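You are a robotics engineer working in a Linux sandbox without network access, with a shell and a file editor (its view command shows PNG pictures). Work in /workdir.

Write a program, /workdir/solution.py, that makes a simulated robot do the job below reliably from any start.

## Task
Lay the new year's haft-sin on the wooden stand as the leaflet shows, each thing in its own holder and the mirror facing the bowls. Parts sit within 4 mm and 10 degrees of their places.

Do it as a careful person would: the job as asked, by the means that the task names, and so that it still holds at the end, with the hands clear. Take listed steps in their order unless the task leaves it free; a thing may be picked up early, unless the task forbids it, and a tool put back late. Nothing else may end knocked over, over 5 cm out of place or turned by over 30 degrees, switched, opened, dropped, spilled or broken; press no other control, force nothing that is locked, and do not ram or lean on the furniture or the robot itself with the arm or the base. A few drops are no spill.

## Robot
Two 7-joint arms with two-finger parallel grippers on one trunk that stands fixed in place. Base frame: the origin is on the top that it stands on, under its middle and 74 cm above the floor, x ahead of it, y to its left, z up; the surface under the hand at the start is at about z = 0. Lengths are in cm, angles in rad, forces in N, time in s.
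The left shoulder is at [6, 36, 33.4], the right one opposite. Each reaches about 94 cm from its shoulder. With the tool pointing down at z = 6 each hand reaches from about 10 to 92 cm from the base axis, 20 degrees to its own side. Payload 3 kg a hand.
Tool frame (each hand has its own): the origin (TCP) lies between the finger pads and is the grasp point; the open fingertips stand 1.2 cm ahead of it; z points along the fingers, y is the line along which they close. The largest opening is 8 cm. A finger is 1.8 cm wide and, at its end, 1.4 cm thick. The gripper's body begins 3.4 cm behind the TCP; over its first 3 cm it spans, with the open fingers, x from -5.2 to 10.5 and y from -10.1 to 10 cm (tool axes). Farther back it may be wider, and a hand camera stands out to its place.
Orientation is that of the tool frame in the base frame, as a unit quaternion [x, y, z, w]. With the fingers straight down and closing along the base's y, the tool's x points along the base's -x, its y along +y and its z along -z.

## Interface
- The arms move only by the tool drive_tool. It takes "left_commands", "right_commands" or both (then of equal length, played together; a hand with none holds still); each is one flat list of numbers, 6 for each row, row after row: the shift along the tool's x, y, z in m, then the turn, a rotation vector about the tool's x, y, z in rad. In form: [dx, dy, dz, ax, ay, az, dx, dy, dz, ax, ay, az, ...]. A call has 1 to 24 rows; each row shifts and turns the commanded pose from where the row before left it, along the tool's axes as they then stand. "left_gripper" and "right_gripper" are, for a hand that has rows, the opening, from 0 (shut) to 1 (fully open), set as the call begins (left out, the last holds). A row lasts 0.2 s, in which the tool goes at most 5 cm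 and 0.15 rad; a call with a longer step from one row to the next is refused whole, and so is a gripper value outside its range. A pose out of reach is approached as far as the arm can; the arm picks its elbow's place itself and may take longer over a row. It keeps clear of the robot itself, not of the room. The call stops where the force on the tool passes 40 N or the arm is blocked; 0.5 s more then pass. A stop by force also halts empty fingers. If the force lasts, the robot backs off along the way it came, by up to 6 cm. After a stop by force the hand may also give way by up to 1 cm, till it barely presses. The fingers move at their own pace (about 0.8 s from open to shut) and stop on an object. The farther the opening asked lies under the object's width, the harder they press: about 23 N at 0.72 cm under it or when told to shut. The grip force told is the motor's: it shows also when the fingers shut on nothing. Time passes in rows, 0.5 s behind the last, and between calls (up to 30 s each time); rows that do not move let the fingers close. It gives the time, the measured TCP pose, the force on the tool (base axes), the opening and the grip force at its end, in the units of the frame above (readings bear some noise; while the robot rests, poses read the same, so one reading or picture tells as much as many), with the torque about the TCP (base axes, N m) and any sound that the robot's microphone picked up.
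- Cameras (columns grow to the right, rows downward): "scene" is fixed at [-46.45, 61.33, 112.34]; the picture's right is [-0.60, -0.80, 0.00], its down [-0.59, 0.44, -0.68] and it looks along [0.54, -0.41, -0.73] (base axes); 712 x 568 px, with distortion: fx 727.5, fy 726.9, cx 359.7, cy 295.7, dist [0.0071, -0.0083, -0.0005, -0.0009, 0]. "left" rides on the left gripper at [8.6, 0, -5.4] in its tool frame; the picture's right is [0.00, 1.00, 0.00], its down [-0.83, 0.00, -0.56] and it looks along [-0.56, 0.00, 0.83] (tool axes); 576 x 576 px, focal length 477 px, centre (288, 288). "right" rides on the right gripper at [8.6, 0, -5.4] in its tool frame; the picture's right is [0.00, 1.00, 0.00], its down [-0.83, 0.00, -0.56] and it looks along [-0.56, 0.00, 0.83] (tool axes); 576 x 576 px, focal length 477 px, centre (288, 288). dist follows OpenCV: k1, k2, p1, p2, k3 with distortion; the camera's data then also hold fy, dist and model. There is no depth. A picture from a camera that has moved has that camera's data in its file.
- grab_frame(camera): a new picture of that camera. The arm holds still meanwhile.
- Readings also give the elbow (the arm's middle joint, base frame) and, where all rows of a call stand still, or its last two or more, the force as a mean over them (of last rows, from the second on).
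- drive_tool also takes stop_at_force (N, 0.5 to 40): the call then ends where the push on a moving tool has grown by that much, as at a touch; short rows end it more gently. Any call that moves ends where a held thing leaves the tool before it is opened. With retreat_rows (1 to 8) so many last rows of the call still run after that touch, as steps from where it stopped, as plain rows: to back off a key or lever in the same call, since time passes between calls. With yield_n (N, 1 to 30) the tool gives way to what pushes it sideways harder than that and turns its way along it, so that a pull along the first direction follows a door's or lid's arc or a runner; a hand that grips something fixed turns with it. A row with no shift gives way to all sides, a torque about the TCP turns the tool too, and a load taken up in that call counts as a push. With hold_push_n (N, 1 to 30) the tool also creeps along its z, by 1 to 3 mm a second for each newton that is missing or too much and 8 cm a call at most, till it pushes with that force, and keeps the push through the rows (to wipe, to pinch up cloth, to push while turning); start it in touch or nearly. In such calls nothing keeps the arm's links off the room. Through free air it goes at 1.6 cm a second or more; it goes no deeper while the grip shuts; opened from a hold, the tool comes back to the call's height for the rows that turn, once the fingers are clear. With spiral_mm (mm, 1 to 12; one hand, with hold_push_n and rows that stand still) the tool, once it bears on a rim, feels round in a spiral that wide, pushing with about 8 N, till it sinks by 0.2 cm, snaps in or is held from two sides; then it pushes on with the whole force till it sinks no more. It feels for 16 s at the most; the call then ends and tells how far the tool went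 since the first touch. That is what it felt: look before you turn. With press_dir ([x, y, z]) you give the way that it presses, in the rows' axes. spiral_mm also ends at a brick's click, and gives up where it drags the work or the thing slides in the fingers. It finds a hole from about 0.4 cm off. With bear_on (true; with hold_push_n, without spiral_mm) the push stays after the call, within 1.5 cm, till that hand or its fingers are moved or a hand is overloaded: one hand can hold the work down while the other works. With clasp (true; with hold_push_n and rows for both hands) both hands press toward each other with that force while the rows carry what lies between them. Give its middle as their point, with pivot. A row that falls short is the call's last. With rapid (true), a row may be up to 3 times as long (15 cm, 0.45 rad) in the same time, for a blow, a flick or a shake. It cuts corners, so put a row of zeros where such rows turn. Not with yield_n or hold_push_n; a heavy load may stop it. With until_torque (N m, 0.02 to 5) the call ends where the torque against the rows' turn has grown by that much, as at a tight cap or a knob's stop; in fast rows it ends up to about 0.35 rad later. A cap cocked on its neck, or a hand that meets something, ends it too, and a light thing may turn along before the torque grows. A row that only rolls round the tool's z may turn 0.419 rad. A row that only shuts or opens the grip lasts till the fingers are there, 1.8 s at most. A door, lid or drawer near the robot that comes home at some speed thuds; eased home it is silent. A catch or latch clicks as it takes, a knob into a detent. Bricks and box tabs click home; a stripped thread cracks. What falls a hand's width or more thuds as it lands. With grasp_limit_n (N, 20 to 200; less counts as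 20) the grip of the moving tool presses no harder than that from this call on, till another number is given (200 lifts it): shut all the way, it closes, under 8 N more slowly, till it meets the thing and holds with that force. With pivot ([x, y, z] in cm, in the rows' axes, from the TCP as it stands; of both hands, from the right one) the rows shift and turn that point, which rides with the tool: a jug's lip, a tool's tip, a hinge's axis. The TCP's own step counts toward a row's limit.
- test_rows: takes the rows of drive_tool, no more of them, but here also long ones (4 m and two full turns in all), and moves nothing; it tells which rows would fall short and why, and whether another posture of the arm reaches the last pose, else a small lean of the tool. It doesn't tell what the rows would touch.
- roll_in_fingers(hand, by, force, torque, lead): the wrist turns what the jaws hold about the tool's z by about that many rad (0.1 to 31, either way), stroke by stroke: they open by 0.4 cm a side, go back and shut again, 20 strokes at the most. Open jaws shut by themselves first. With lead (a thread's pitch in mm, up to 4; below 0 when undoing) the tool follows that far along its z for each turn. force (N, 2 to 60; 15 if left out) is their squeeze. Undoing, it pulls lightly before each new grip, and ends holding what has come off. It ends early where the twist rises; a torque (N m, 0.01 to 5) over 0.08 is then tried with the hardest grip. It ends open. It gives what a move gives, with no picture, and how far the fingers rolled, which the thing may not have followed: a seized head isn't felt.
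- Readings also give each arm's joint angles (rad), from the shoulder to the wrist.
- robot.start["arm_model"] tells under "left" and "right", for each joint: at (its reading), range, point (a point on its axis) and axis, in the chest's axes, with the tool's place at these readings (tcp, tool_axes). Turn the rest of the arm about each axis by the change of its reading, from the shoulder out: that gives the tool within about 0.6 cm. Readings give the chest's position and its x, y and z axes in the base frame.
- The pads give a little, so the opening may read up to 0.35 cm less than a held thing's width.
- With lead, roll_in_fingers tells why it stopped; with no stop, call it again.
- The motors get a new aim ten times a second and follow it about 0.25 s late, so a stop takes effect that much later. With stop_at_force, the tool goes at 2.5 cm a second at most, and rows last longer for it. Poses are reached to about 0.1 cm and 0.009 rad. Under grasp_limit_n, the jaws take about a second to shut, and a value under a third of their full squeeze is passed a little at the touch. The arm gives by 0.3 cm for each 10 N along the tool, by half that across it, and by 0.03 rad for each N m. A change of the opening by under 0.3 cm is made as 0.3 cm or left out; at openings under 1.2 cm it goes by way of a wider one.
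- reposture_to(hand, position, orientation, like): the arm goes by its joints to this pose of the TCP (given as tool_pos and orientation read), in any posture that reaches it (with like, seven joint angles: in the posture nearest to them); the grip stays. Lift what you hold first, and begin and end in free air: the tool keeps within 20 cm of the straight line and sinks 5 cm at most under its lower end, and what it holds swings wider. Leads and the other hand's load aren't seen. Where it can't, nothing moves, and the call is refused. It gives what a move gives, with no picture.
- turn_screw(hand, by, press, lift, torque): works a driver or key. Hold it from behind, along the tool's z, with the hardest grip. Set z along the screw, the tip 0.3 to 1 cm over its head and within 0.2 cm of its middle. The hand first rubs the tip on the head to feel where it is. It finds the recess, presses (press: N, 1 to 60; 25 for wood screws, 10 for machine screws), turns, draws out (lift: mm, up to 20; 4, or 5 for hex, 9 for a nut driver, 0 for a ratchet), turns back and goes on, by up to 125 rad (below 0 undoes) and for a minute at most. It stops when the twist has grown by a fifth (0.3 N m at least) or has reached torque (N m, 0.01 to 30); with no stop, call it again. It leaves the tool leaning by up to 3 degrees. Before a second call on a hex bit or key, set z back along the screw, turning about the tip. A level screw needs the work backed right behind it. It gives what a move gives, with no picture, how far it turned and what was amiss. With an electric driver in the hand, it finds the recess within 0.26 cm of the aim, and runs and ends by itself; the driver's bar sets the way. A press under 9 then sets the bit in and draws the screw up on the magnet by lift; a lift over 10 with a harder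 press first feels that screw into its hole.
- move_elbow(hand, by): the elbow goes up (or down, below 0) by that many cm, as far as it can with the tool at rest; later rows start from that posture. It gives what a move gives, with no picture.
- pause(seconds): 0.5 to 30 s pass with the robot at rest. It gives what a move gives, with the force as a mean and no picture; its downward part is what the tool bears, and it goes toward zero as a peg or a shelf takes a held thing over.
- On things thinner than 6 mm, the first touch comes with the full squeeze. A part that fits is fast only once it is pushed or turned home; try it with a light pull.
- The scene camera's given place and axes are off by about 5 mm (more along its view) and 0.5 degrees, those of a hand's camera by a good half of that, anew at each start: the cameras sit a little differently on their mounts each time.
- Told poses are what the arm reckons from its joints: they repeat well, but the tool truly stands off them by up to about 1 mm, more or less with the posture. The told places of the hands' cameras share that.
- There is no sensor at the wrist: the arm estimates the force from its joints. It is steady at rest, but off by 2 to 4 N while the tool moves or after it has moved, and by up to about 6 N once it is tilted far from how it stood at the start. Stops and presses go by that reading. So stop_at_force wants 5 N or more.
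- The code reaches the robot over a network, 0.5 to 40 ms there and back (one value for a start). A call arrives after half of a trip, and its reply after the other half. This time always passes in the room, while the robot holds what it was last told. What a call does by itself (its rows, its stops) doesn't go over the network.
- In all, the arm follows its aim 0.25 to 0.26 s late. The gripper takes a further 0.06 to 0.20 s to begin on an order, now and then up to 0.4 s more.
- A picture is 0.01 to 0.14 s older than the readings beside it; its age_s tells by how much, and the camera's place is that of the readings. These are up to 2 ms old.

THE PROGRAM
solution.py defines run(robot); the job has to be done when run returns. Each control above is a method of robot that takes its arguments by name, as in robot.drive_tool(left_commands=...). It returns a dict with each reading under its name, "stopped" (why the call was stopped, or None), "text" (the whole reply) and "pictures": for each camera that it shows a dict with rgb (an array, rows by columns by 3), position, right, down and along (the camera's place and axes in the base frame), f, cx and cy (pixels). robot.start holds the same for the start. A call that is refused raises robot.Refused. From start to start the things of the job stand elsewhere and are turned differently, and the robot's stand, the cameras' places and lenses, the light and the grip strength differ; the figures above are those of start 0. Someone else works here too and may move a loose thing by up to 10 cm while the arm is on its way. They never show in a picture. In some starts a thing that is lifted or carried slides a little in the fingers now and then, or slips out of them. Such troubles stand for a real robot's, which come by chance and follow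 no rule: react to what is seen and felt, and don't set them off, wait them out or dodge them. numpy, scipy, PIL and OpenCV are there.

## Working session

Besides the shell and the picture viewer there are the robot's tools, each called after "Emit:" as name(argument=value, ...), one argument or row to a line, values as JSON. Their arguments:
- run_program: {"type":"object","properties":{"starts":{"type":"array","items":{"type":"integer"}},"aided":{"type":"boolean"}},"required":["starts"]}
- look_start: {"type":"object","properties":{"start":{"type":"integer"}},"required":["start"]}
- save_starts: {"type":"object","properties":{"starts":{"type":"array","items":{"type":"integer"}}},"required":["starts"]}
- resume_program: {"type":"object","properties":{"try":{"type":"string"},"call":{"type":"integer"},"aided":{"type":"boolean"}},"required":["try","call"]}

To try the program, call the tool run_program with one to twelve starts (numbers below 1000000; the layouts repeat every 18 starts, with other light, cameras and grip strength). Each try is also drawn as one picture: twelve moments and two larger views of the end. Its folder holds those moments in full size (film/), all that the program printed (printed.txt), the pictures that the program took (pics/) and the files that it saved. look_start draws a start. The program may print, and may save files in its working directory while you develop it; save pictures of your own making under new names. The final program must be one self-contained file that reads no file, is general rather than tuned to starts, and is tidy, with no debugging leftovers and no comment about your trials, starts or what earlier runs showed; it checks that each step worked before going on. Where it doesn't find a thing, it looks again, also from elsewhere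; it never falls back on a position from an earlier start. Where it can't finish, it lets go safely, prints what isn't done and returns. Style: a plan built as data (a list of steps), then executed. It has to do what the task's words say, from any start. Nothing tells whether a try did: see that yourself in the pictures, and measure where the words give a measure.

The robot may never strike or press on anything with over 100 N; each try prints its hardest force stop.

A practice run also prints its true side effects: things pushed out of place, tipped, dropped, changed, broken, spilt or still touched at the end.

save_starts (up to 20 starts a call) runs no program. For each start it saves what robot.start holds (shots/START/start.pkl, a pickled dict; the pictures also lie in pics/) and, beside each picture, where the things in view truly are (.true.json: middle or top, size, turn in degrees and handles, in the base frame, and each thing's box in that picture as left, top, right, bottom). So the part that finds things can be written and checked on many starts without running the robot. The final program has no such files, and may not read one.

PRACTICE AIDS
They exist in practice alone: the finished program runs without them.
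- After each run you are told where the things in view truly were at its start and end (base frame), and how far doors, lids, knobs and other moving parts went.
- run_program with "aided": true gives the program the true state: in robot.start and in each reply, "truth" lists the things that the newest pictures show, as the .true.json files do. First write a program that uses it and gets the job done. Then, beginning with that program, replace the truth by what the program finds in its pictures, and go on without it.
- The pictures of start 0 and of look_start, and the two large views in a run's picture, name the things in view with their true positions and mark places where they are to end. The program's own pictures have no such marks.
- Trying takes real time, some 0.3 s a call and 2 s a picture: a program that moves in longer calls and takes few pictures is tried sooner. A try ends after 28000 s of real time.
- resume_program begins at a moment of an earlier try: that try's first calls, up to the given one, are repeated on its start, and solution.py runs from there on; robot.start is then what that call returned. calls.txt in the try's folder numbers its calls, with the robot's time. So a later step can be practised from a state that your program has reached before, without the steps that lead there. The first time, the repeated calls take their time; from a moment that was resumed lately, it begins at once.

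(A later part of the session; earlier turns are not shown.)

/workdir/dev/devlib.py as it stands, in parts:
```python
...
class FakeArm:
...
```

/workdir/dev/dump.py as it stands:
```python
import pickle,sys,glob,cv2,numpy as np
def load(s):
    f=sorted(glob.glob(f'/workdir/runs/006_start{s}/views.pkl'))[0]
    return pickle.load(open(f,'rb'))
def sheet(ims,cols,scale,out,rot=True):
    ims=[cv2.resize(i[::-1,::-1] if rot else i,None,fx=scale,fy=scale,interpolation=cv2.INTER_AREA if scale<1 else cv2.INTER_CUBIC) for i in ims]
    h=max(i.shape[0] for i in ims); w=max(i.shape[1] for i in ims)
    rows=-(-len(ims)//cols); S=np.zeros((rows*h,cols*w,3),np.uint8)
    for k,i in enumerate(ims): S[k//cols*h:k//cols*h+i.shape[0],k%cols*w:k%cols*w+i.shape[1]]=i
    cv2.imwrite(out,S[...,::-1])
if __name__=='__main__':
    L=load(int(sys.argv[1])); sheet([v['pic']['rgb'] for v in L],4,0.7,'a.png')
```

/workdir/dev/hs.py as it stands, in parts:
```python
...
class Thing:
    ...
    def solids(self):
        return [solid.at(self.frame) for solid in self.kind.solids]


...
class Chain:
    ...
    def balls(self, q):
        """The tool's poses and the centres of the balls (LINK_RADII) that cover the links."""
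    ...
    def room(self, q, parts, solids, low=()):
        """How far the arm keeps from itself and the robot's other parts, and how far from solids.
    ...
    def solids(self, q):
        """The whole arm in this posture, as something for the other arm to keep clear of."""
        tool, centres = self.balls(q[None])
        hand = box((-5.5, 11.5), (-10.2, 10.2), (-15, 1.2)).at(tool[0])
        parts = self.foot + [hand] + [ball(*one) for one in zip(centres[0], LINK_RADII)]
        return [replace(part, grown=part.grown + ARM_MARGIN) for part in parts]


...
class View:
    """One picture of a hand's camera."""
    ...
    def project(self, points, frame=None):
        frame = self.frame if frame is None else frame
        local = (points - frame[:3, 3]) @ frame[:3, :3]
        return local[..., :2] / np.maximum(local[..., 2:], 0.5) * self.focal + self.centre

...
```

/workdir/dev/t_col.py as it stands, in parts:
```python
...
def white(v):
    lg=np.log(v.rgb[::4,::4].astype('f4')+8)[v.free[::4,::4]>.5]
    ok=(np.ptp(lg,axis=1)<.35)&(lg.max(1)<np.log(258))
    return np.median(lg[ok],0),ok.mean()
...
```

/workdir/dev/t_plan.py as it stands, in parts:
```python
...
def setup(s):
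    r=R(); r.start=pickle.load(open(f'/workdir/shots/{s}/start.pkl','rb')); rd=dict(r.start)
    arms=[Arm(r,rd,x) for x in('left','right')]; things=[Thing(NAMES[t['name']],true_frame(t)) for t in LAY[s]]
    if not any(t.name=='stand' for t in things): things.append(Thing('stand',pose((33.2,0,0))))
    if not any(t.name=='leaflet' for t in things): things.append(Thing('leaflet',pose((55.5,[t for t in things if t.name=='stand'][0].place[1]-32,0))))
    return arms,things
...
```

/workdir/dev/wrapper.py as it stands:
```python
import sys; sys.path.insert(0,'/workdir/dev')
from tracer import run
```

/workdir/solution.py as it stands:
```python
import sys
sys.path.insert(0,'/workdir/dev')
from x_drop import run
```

```bash
cd /workdir; cp dev/wrapper.py solution.py; grep "^V " runs/023_start8/trace.txt | tr -d ',' | cut -c1-220; for s in 10 12 14 16 17; do echo == $s $(tail -1 runs/023_start$s/trace.txt); grep -E "^D |TROUBLE|DROP" runs/023_start$s/trace.txt | tr -d ',' | cut -c1-110; done
```

```text
V -58 0.5 3.2 ([65.5 -6.4 4.4] 0) ([65.5 -6.4 4.4] 0) [-2.2 -1.8 2.2] ([65.5 -6.3 4.4] 0) ([65.5 -6.4 10.4] 0) ([65.5 -6.3 10.4] 0)
V -62 0.5 3.2 ([65.5 -6.3 4.4] 0) ([65.5 -6.3 4.4] 0) [0.0 -1.5 3.0] ([65.5 -6.4 4.4] 0) ([65.5 -6.3 10.5] 0) ([65.4 -6.4 10.3] 1)
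V -62 0.75 3.3 ([65.4 -6.4 4.4] 0) ([65.4 -6.4 4.4] 0) [-0.9 -1.6 2.3] ([65.4 -6.3 4.4] 0) ([65.4 -6.3 10.4] 0) ([65.4 -6.3 10.4] 0)
V -66 0.5 3.5 ([65.4 -6.3 4.4] 0) ([65.4 -6.3 4.4] 0) [-1.3 -0.8 1.6] ([65.4 -6.4 4.4] 0) ([65.5 -6.3 10.4] 0) ([65.4 -6.4 10.4] 0)
V -54 0.5 3.2 ([65.4 -6.3 4.4] 0) ([65.5 -6.4 4.4] 2) [1.7 0.4 -0.7] ([65.3 -6.5 4.4] 1) ([65.4 -6.5 10.4] 1) ([65.3 -6.5 10.4] 1)
V -58 0.8 3.3 ([65.3 -6.4 4.4] 0) ([65.3 -6.4 4.4] 0) [-1.0 -1.0 2.1] ([65.3 -6.4 4.4] 0) ([65.3 -6.5 10.4] 0) ([65.3 -6.3 10.4] 0)
V -62 0.3 3.2 ([65.3 -6.5 4.4] 0) ([65.3 -6.5 4.4] 0) [-0.9 -1.3 2.2] ([65.3 -6.5 4.4] 0) ([65.3 -6.5 10.3] 0) ([65.4 -6.5 10.4] 0)
== 10 END t 957.0 cpu 60 views 97 MB 467
D mirror from [53.45 14.59 27.8 ] to ([52.4 22.0 5.3] 87) views 40 44
  TROUBLE the candle is not where it was seen t 353.6 call 229
  TROUBLE the candle is not where it was seen t 387.2 call 245
  TROUBLE the wheatgrass is not under the hand t 399.8 call 253
D apple from [39.3  18.77  8.82] to ([39.2 18.6 2.6] 0) views 51 55
D garlic from [38.48 -7.06  9.24] to ([31.7 -7.0 4.3] 135) views 57 61
D yellow egg from [ 33.34 -32.22   9.  ] to ([31.2 -36.3 1.9] 99) views 63 67
D blue egg from [41.54  0.53  9.11] to ([57.1 4.8 1.9] 99) views 69 73
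   DROP at [21.66 35.14 9.12]
  TROUBLE the left hand did not arrive: stopped in row 4 (left hand): the held thing left the tool; the comman
  TROUBLE the left arm refused a move: it found no way there; nothing moved t 729.7 call 453
  TROUBLE the left arm refused a move: it found no way there; nothing moved t 732.2 call 455
  TROUBLE the left arm refused a move: it found no way there; nothing moved t 733.2 call 457
  TROUBLE the left arm refused a move: it found no way there; nothing moved t 735.3 call 459
  TROUBLE the left arm refused a move: it found no way there; nothing moved t 736.0 call 461
  TROUBLE the left arm refused a move: it found no way there; nothing moved t 736.0 call 462
  TROUBLE the left arm refused a move: it found no way there; nothing moved t 736.9 call 464
  TROUBLE the left arm refused a move: it found no way there; nothing moved t 737.7 call 466
  TROUBLE the left arm refused a move: it found no way there; nothing moved t 738.6 call 468
  TROUBLE the left arm refused a move: it found no way there; nothing moved t 739.3 call 470
  TROUBLE the left arm refused a move: it found no way there; nothing moved t 743.2 call 472
  TROUBLE the left arm refused a move: it found no way there; nothing moved t 743.2 call 473
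  TROUBLE the left arm refused a move: it found no way there; nothing moved t 743.2 call 474
  TROUBLE the left arm refused a move: it found no way there; nothing moved t 743.2 call 475
  TROUBLE the left arm refused a move: it found no way there; nothing moved t 743.2 call 476
  TROUBLE the left arm refused a move: it found no way there; nothing moved t 748.4 call 479
  TROUBLE the left arm refused a move: it found no way there; nothing moved t 753.6 call 482
  TROUBLE the left arm refused a move: it found no way there; nothing moved t 759.3 call 485
  TROUBLE the left arm refused a move: it found no way there; nothing moved t 764.4 call 488
  TROUBLE the left arm refused a move: it found no way there; nothing moved t 768.7 call 491
  TROUBLE the left arm refused a move: it found no way there; nothing moved t 773.9 call 494
  TROUBLE the left arm refused a move: it found no way there; nothing moved t 773.9 call 495
  TROUBLE the left arm refused a move: it found no way there; nothing moved t 773.9 call 496
  TROUBLE the left arm refused a move: it found no way there; nothing moved t 773.9 call 497
  TROUBLE the left arm refused a move: it found no way there; nothing moved t 773.9 call 498
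D sumac from [ 19.9  -14.56   9.37] to ([8.9 -12.1 2.3] 157) views 77 81
D oleaster from [42.47 29.86 12.36] to ([42.5 29.8 2.4] 0) views 87 91
== 12 END t 926.0 cpu 58 views 87 MB 248
D candle from [49.92 15.04 14.02] to ([48.4 14.6 7.2] 19) views 23 27
D candle from [54.78 23.33 14.08] to ([44.8 34.6 0.9] 90) views 29 33
D apple from [26.66 25.74 15.2 ] to ([12.4 19.4 2.6] 68) views 39 43
D yellow egg from [ 48.22 -20.89   8.95] to ([48.3 -20.9 2.7] 0) views 49 53
D blue egg from [24.97  1.98 10.28] to ([20.4 1.2 2.1] 120) views 55 59
D samanu from [27.15 10.02  9.36] to ([29.6 11.0 4.0] 60) views 61 65
  TROUBLE the right arm refused a move: it found no way there; nothing moved t 680.2 call 417
  TROUBLE the right arm refused a move: it found no way there; nothing moved t 683.2 call 420
  TROUBLE the right arm refused a move: it found no way there; nothing moved t 684.0 call 422
  TROUBLE the right arm refused a move: it found no way there; nothing moved t 685.6 call 424
  TROUBLE the right arm refused a move: it found no way there; nothing moved t 686.4 call 426
D sumac from [24.9  10.49 11.26] to ([12.6 17.0 2.4] 60) views 67 71
D vinegar from [ 29.28 -33.69   9.38] to ([35.1 -27.2 1.8] 180) views 73 77
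  TROUBLE the left arm refused a move: it found no way there; nothing moved t 839.4 call 515
  TROUBLE the left arm refused a move: it found no way there; nothing moved t 842.0 call 517
  TROUBLE the left arm refused a move: it found no way there; nothing moved t 842.0 call 518
  TROUBLE the left arm refused a move: it found no way there; nothing moved t 844.1 call 520
  TROUBLE the left arm refused a move: it found no way there; nothing moved t 844.9 call 522
  TROUBLE the left arm refused a move: it found no way there; nothing moved t 844.9 call 523
  TROUBLE the left arm refused a move: it found no way there; nothing moved t 845.8 call 525
  TROUBLE the left arm refused a move: it found no way there; nothing moved t 846.6 call 527
  TROUBLE the left arm refused a move: it found no way there; nothing moved t 847.5 call 529
  TROUBLE the left arm refused a move: it found no way there; nothing moved t 848.2 call 531
  TROUBLE the left arm refused a move: it found no way there; nothing moved t 854.3 call 534
  TROUBLE the left arm refused a move: it found no way there; nothing moved t 854.3 call 535
  TROUBLE the left arm refused a move: it found no way there; nothing moved t 854.3 call 536
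  TROUBLE the left arm refused a move: it found no way there; nothing moved t 854.3 call 537
  TROUBLE the left arm refused a move: it found no way there; nothing moved t 854.3 call 538
D oleaster from [ 9.89  8.02 10.8 ] to ([10.2 -2.8 2.4] 152) views 79 83
D coins from [ 33.74 -28.07  10.12] to None views 85 87
== 14 END t 854.0 cpu 57 views 84 MB 303
D mirror from [46.73 20.23 20.31] to ([47.0 9.6 5.2] 90) views 18 22
D candle from [33.74 32.78 14.51] to ([34.7 28.7 0.9] 90) views 28 31
D wheatgrass from [30.34 10.64  9.39] to ([36.3 8.5 4.6] 90) views 33 37
D apple from [55.5  17.43 18.09] to ([50.4 10.3 2.6] 180) views 39 42
  TROUBLE the right hand did not arrive: 0.8 cm short t 408.2 call 259
D blue egg from [33.53 14.14 13.86] to ([34.3 14.0 4.5] 20) views 51 55
  TROUBLE the right arm refused a move: it found no way there; nothing moved t 636.2 call 395
  TROUBLE the right arm refused a move: it found no way there; nothing moved t 638.9 call 397
  TROUBLE the right arm refused a move: it found no way there; nothing moved t 638.9 call 398
  TROUBLE the right arm refused a move: it found no way there; nothing moved t 641.2 call 400
  TROUBLE the right arm refused a move: it found no way there; nothing moved t 642.0 call 402
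D sumac from [20.44 17.79 10.66] to ([10.8 16.7 2.3] 180) views 61 65
D vinegar from [ 28.19 -13.5    9.34] to ([30.8 -21.5 1.8] 180) views 67 71
D oleaster from [25.34 -2.77 11.56] to ([25.5 -2.9 4.9] 0) views 73 77
== 16 END t 906.1 cpu 67 views 90 MB 427
  TROUBLE the right arm refused a move: it found no way there; nothing moved t 137.2 call 92
  TROUBLE the right arm refused a move: it found no way there; nothing moved t 138.9 call 94
  TROUBLE the right arm refused a move: it found no way there; nothing moved t 138.9 call 95
D apple from [35.79  9.83 18.98] to ([32.3 11.7 4.4] 85) views 38 42
D garlic from [ 42.78 -47.45  17.78] to ([42.9 -47.2 2.9] 0) views 44 48
D yellow egg from [ 48.06 -33.31   8.99] to ([49.5 -38.7 1.9] 99) views 50 54
D blue egg from [31.98 -3.94 17.57] to ([32.1 -4.3 4.5] 0) views 56 60
D vinegar from [ 27.37 -17.41   9.39] to ([27.4 -17.5 4.3] 0) views 75 79
D oleaster from [18.99  0.41 12.49] to ([18.9 5.7 2.4] 60) views 81 85
D coins from [ 17.69 -13.71   9.39] to ([17.5 -13.5 2.0] 0) views 87 90
== 17 END t 731.3 cpu 58 views 78 MB 431
D mirror from [52.04 11.47 27.81] to ([62.6 11.5 0.4] 90) views 18 20
  TROUBLE the candle is not where it was seen t 160.9 call 114
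D wheatgrass from [14.63  5.91  9.4 ] to ([17.9 -3.2 2.8] 93) views 32 36
D apple from [37.53 35.59  8.84] to ([37.3 35.4 2.6] 0) views 38 42
D garlic from [ 15.96 -23.47   9.39] to ([16.0 -23.4 2.9] 0) views 44 48
  TROUBLE the yellow egg is not under the hand t 447.3 call 287
D samanu from [29.01 17.13  9.53] to ([29.1 16.9 2.0] 0) views 56 60
D oleaster from [33.03 10.43 12.62] to ([42.1 17.5 2.4] 60) views 70 74
```

```bash
cd /workdir/dev; export OMP_NUM_THREADS=1 OPENBLAS_NUM_THREADS=1; cat > mk_fallen.py <<'E'
import pickle,glob,sys,os
C=pickle.load(open('fallen.pkl','rb')) if os.path.exists('fallen.pkl') else []
for run in sys.argv[1:]:
  for f in sorted(glob.glob(f'/workdir/runs/{run}_*/views.pkl')):
    L=pickle.load(open(f,'rb')); last=None
    for i,v in enumerate(L):
        if 'fallen' in v:
            if v['fallen'] is not last and (last is None or v['fallen'][1]!=last[1]): C.append(dict(run=f.split('/')[3],name=v['fallen'][0],truth=v['fallen'][1],views=[],first=i))
            last=v['fallen']; C[-1]['views'].append(v)
pickle.dump(C,open('fallen.pkl','wb')); print(len(C))
E
python mk_fallen.py 023; cat >> devlib.py <<'E'
def case_views(c):
    V=[]; white={}
    for v in c['views']:
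        pic=dict(v['pic']); 
        if pic['rgb'].ndim<3: pic['rgb']=cv2.imdecode(pic['rgb'],1)
        a=FakeArm(v['side'],np.eye(4),pic); a.camera_mount=v['mount']; a.camera_fix=v['fix']; a.gap=v['gap']; a.white=white.get(v['side'],a.white)
        w=View(a,pic); w.rgb=pic['rgb']; white[v['side']]=a.white; w.d=v; w.truth=v['truth']; w.things=[Thing(n,f,1,h) for n,f,h in v['things']]; V.append(w)
    return V
def crop_at(v,p,size=110,scale=1.6,im=None):
    u=v.project(np.array(p,float)); return cv2.resize(cv2.getRectSubPix(v.rgb if im is None else im,(size,size),(float(u[0]),float(u[1]))),None,fx=scale,fy=scale,interpolation=cv2.INTER_CUBIC)
E
python -c "
from devlib import *
C=pickle.load(open('fallen.pkl','rb')); print(C[0]['truth']); A=[]
for i,c in enumerate(C):
    if c['name']=='apple' and c['truth']['tilt']>0 or i in (2,5,13,19,20,11,12,14,10):
        V=case_views(c); print(i,c['name'],c['truth']['tilt'],len(V),end='; '); A+=[crop_at(V[k%len(V)],c['truth']['centre'],110,1.5) for k in range(4)]
sheet(A,8,1,'a.png')
"
```

```text
37
{'name': 'brass mirror', 'centre': [52.4, 22.0, 5.3], 'size': [10.4, 0.8, 16.6], 'yaw': -52.0, 'tilt': 87, 'foot_top_z': [0.5, 10.1]}
2 garlic 135 4; 5 sumac 157 4; 9 apple 68 4; 10 yellow egg 0 4; 11 blue egg 120 4; 12 samanu 60 4; 13 sumac 60 4; 14 vinegar 180 4; 19 apple 180 3; 20 blue egg 20 4; 24 apple 85 4; 
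```

View /workdir/dev/a.png

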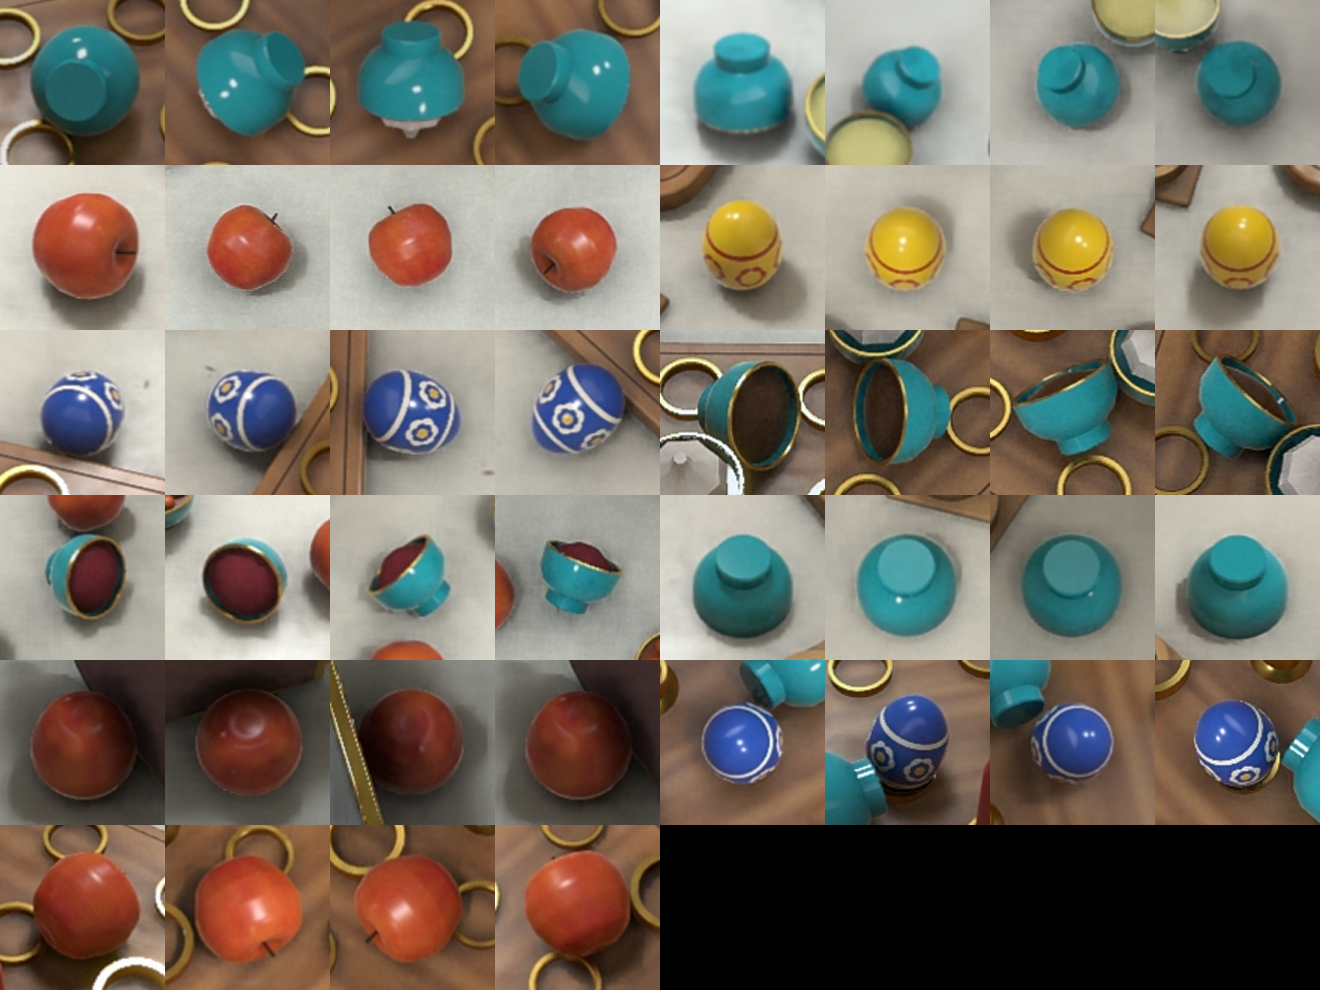

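```bash
cd /workdir/dev; export OMP_NUM_THREADS=1 OPENBLAS_NUM_THREADS=1
python - <<'E'
from t_plan import *
arms,things=setup(0); a=arms[0]
for q in ([-0.2,-0.5,0.08,2.,0.08,1.62,1.67],[-0.2,-1.28,1.17,1.95,1.15,1.81,1.67]):
    q=np.array([q]); t,c=a.chain.balls(q); print(t[0,:3,3],t[0,:3,2],t[0,:3,0],'elbow',c[0,5],'wrist',c[0,12],a.chain.room(q,MAST+arms[1].chain.solids(PARKED),WALL))
E
grep -n "slab\|def \|print" t_close.py | head -20; sed -n 1,40p t_close.py | cut -c1-220
```

```text
[45.09 38.54 55.46] [ 0.03 -0.04 -1.  ] [ 0.22 -0.97  0.04] elbow [-2.35 39.23 65.28] wrist [35.83 38.24 75.96] (array([6.]), array([6.]))
[  1.74 -17.1   37.47] [-0.   -0.01 -1.  ] [-0.7  -0.71  0.01] elbow [-20.26  25.11  50.4 ] wrist [ -3.77 -10.12  58.14] (array([2.8]), array([6.]))
3:def gather(names,runs,kinds=('pick','sits','sight_in_hand')):
27:def report(G,tags,mid):
30:        if e: print('  ',k,len(e),'mean',np.mean(e,0),'std',np.std(e,0))
31:def show(items,G,shapes,idx,z,size=(500,500),sc=1.5):
41:    print([t[2][:4] for t in tags[:8]])
from ba import *
import os
def gather(names,runs,kinds=('pick','sits','sight_in_hand')):
    items=[];frames=[];sig=[];tags=[]
    for run in runs:
        L=pickle.load(open(f'/workdir/runs/{run}/views.pkl','rb')); last=None
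        for i,d in enumerate(L):
            for f in d['fits'][:3]:
                if f[1] in names and f[0] in kinds:
                    first=last!='sight_in_hand'; last=f[0]
                    if f[0]=='sight_in_hand' and not first or d['gap']>7.9: break
                    a=FakeArm(d['side'],np.eye(4),d['pic']); a.camera_mount=d['mount']; a.camera_fix=d['fix']; a.gap=d['gap']; v=View(a,d['pic'])
                    things=[Thing(n,F,1,h) for n,F,h in d['things']]
                    th=min((t for t in things if t.name==f[1]),key=lambda t:np.linalg.norm(t.place-f[3][:3,3]))
                    tr=[t for t in d['truth'] if NAMES.get(t['name'])==f[1]]
                    if not tr: break
                    tr=min(tr,key=lambda t:np.linalg.norm(np.array(t['centre'])[:2]-th.place[:2]))
                    if f[0]=='sight_in_hand':
                        th.frame=f[2]; s=(.2,.2,.04,.03,.03,.01)
                    else:
                        if tr['tilt']>0 or np.linalg.norm(np.array(tr['centre'])[:2]-f[3][:2,3])>.5: break
                        th.frame=pose((*f[3][:2,3],tr['foot_top_z'][0]),heading(f[3])*UP); s=(.2,.2,.03,0,0,.02)
                    items.append((v,len(frames),v.mask_for(th,things))); frames.append(th.frame); sig.append(s); tags.append((run,i,f[0],tr))
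                    break
    return items,frames,np.array(sig),tags
RUNS=['011_start4']+[f'013_start{s}' for s in (0,1,5,6)]+['019_start3','019_start4','020_start1','020_start12']
def report(G,tags,mid):
    for k in ('pick','sits','sight_in_hand'):
        e=[np.r_[(F[:3,3]+mid*F[:3,2])[:2]-t[3]['centre'][:2],F[2,3]-t[3]['foot_top_z'][0]] for F,t in zip(G,tags) if t[2]==k]
        if e: print('  ',k,len(e),'mean',np.mean(e,0),'std',np.std(e,0))
def show(items,G,shapes,idx,z,size=(500,500),sc=1.5):
    ims=[]
    for k in idx:
        v=items[k][0]; im=draw(v,[(G[k],shapes)],sc); c=(v.project(moved(G[k],np.array([[0,0,z]])))[0]+.5)*sc
        ims.append(cv2.getRectSubPix(im,size,(float(int(c[0])),float(int(c[1])))))
    sheet(ims,3,1,'a.png')
if __name__=='__main__':
    items,frames,sig,tags=gather(['candle'],RUNS)
    make=lambda p:[lathe([(p[0]-p[5],p[4]),(p[0],p[4]+p[5]),(p[0],p[1]),(p[2],p[3])],48)]
    p,G,d=ba(items,frames,sig,make,(.9,8.52,.27,11,0,.05),np.array([.1,.3,.1,.3,.1,.05]),view_sig=.02); report(G,tags,5.5)
```

```bash
cd /workdir; ls; ls dev; wc -l dev/p*.py
```

```text
dev
pics
runs
shots
solution.py
start0
__pycache__
a.png
b.png
ba.py
ba1.npy
ba1.py
ba2.py
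ba3.py
base.py
build.sh
devlib.py
dump.py
ed.py
fallen.pkl
fx.pkl
fx_old.pkl
hs.py
kin.py
lay.pkl
leaf.py
m0.png
m1.png
m2.png
mk_fallen.py
mont.py
o1.txt
o2.txt
p1_shapes.py
p2_arm.py
p3_sight.py
p4_find.py
p5_old.txt
p5_route.py
p6_old.txt
p6_older.txt
p6_scene.py
p7_job.py
rect.py
shapefit.py
sheet.py
sm.sh
t1.py
t_back.py
t_board.py
t_c2.py
t_c3.py
t_cal.py
t_cal2.py
t_close.py
t_col.py
t_col2.py
t_comp.py
t_false.py
t_find.py
t_fing.py
t_leaf.py
t_links.py
t_mir.py
t_pad.py
t_park.py
t_plan.py
t_ref.py
t_rim.py
t_shapes.py
t_show.py
t_slid.py
t_why.py
tracer.py
vis.py
wrapper.py
x_drop.py
  399 dev/p1_shapes.py
  275 dev/p2_arm.py
  239 dev/p3_sight.py
  165 dev/p4_find.py
  237 dev/p5_route.py
  211 dev/p6_scene.py
  258 dev/p7_job.py
 1784 total
```

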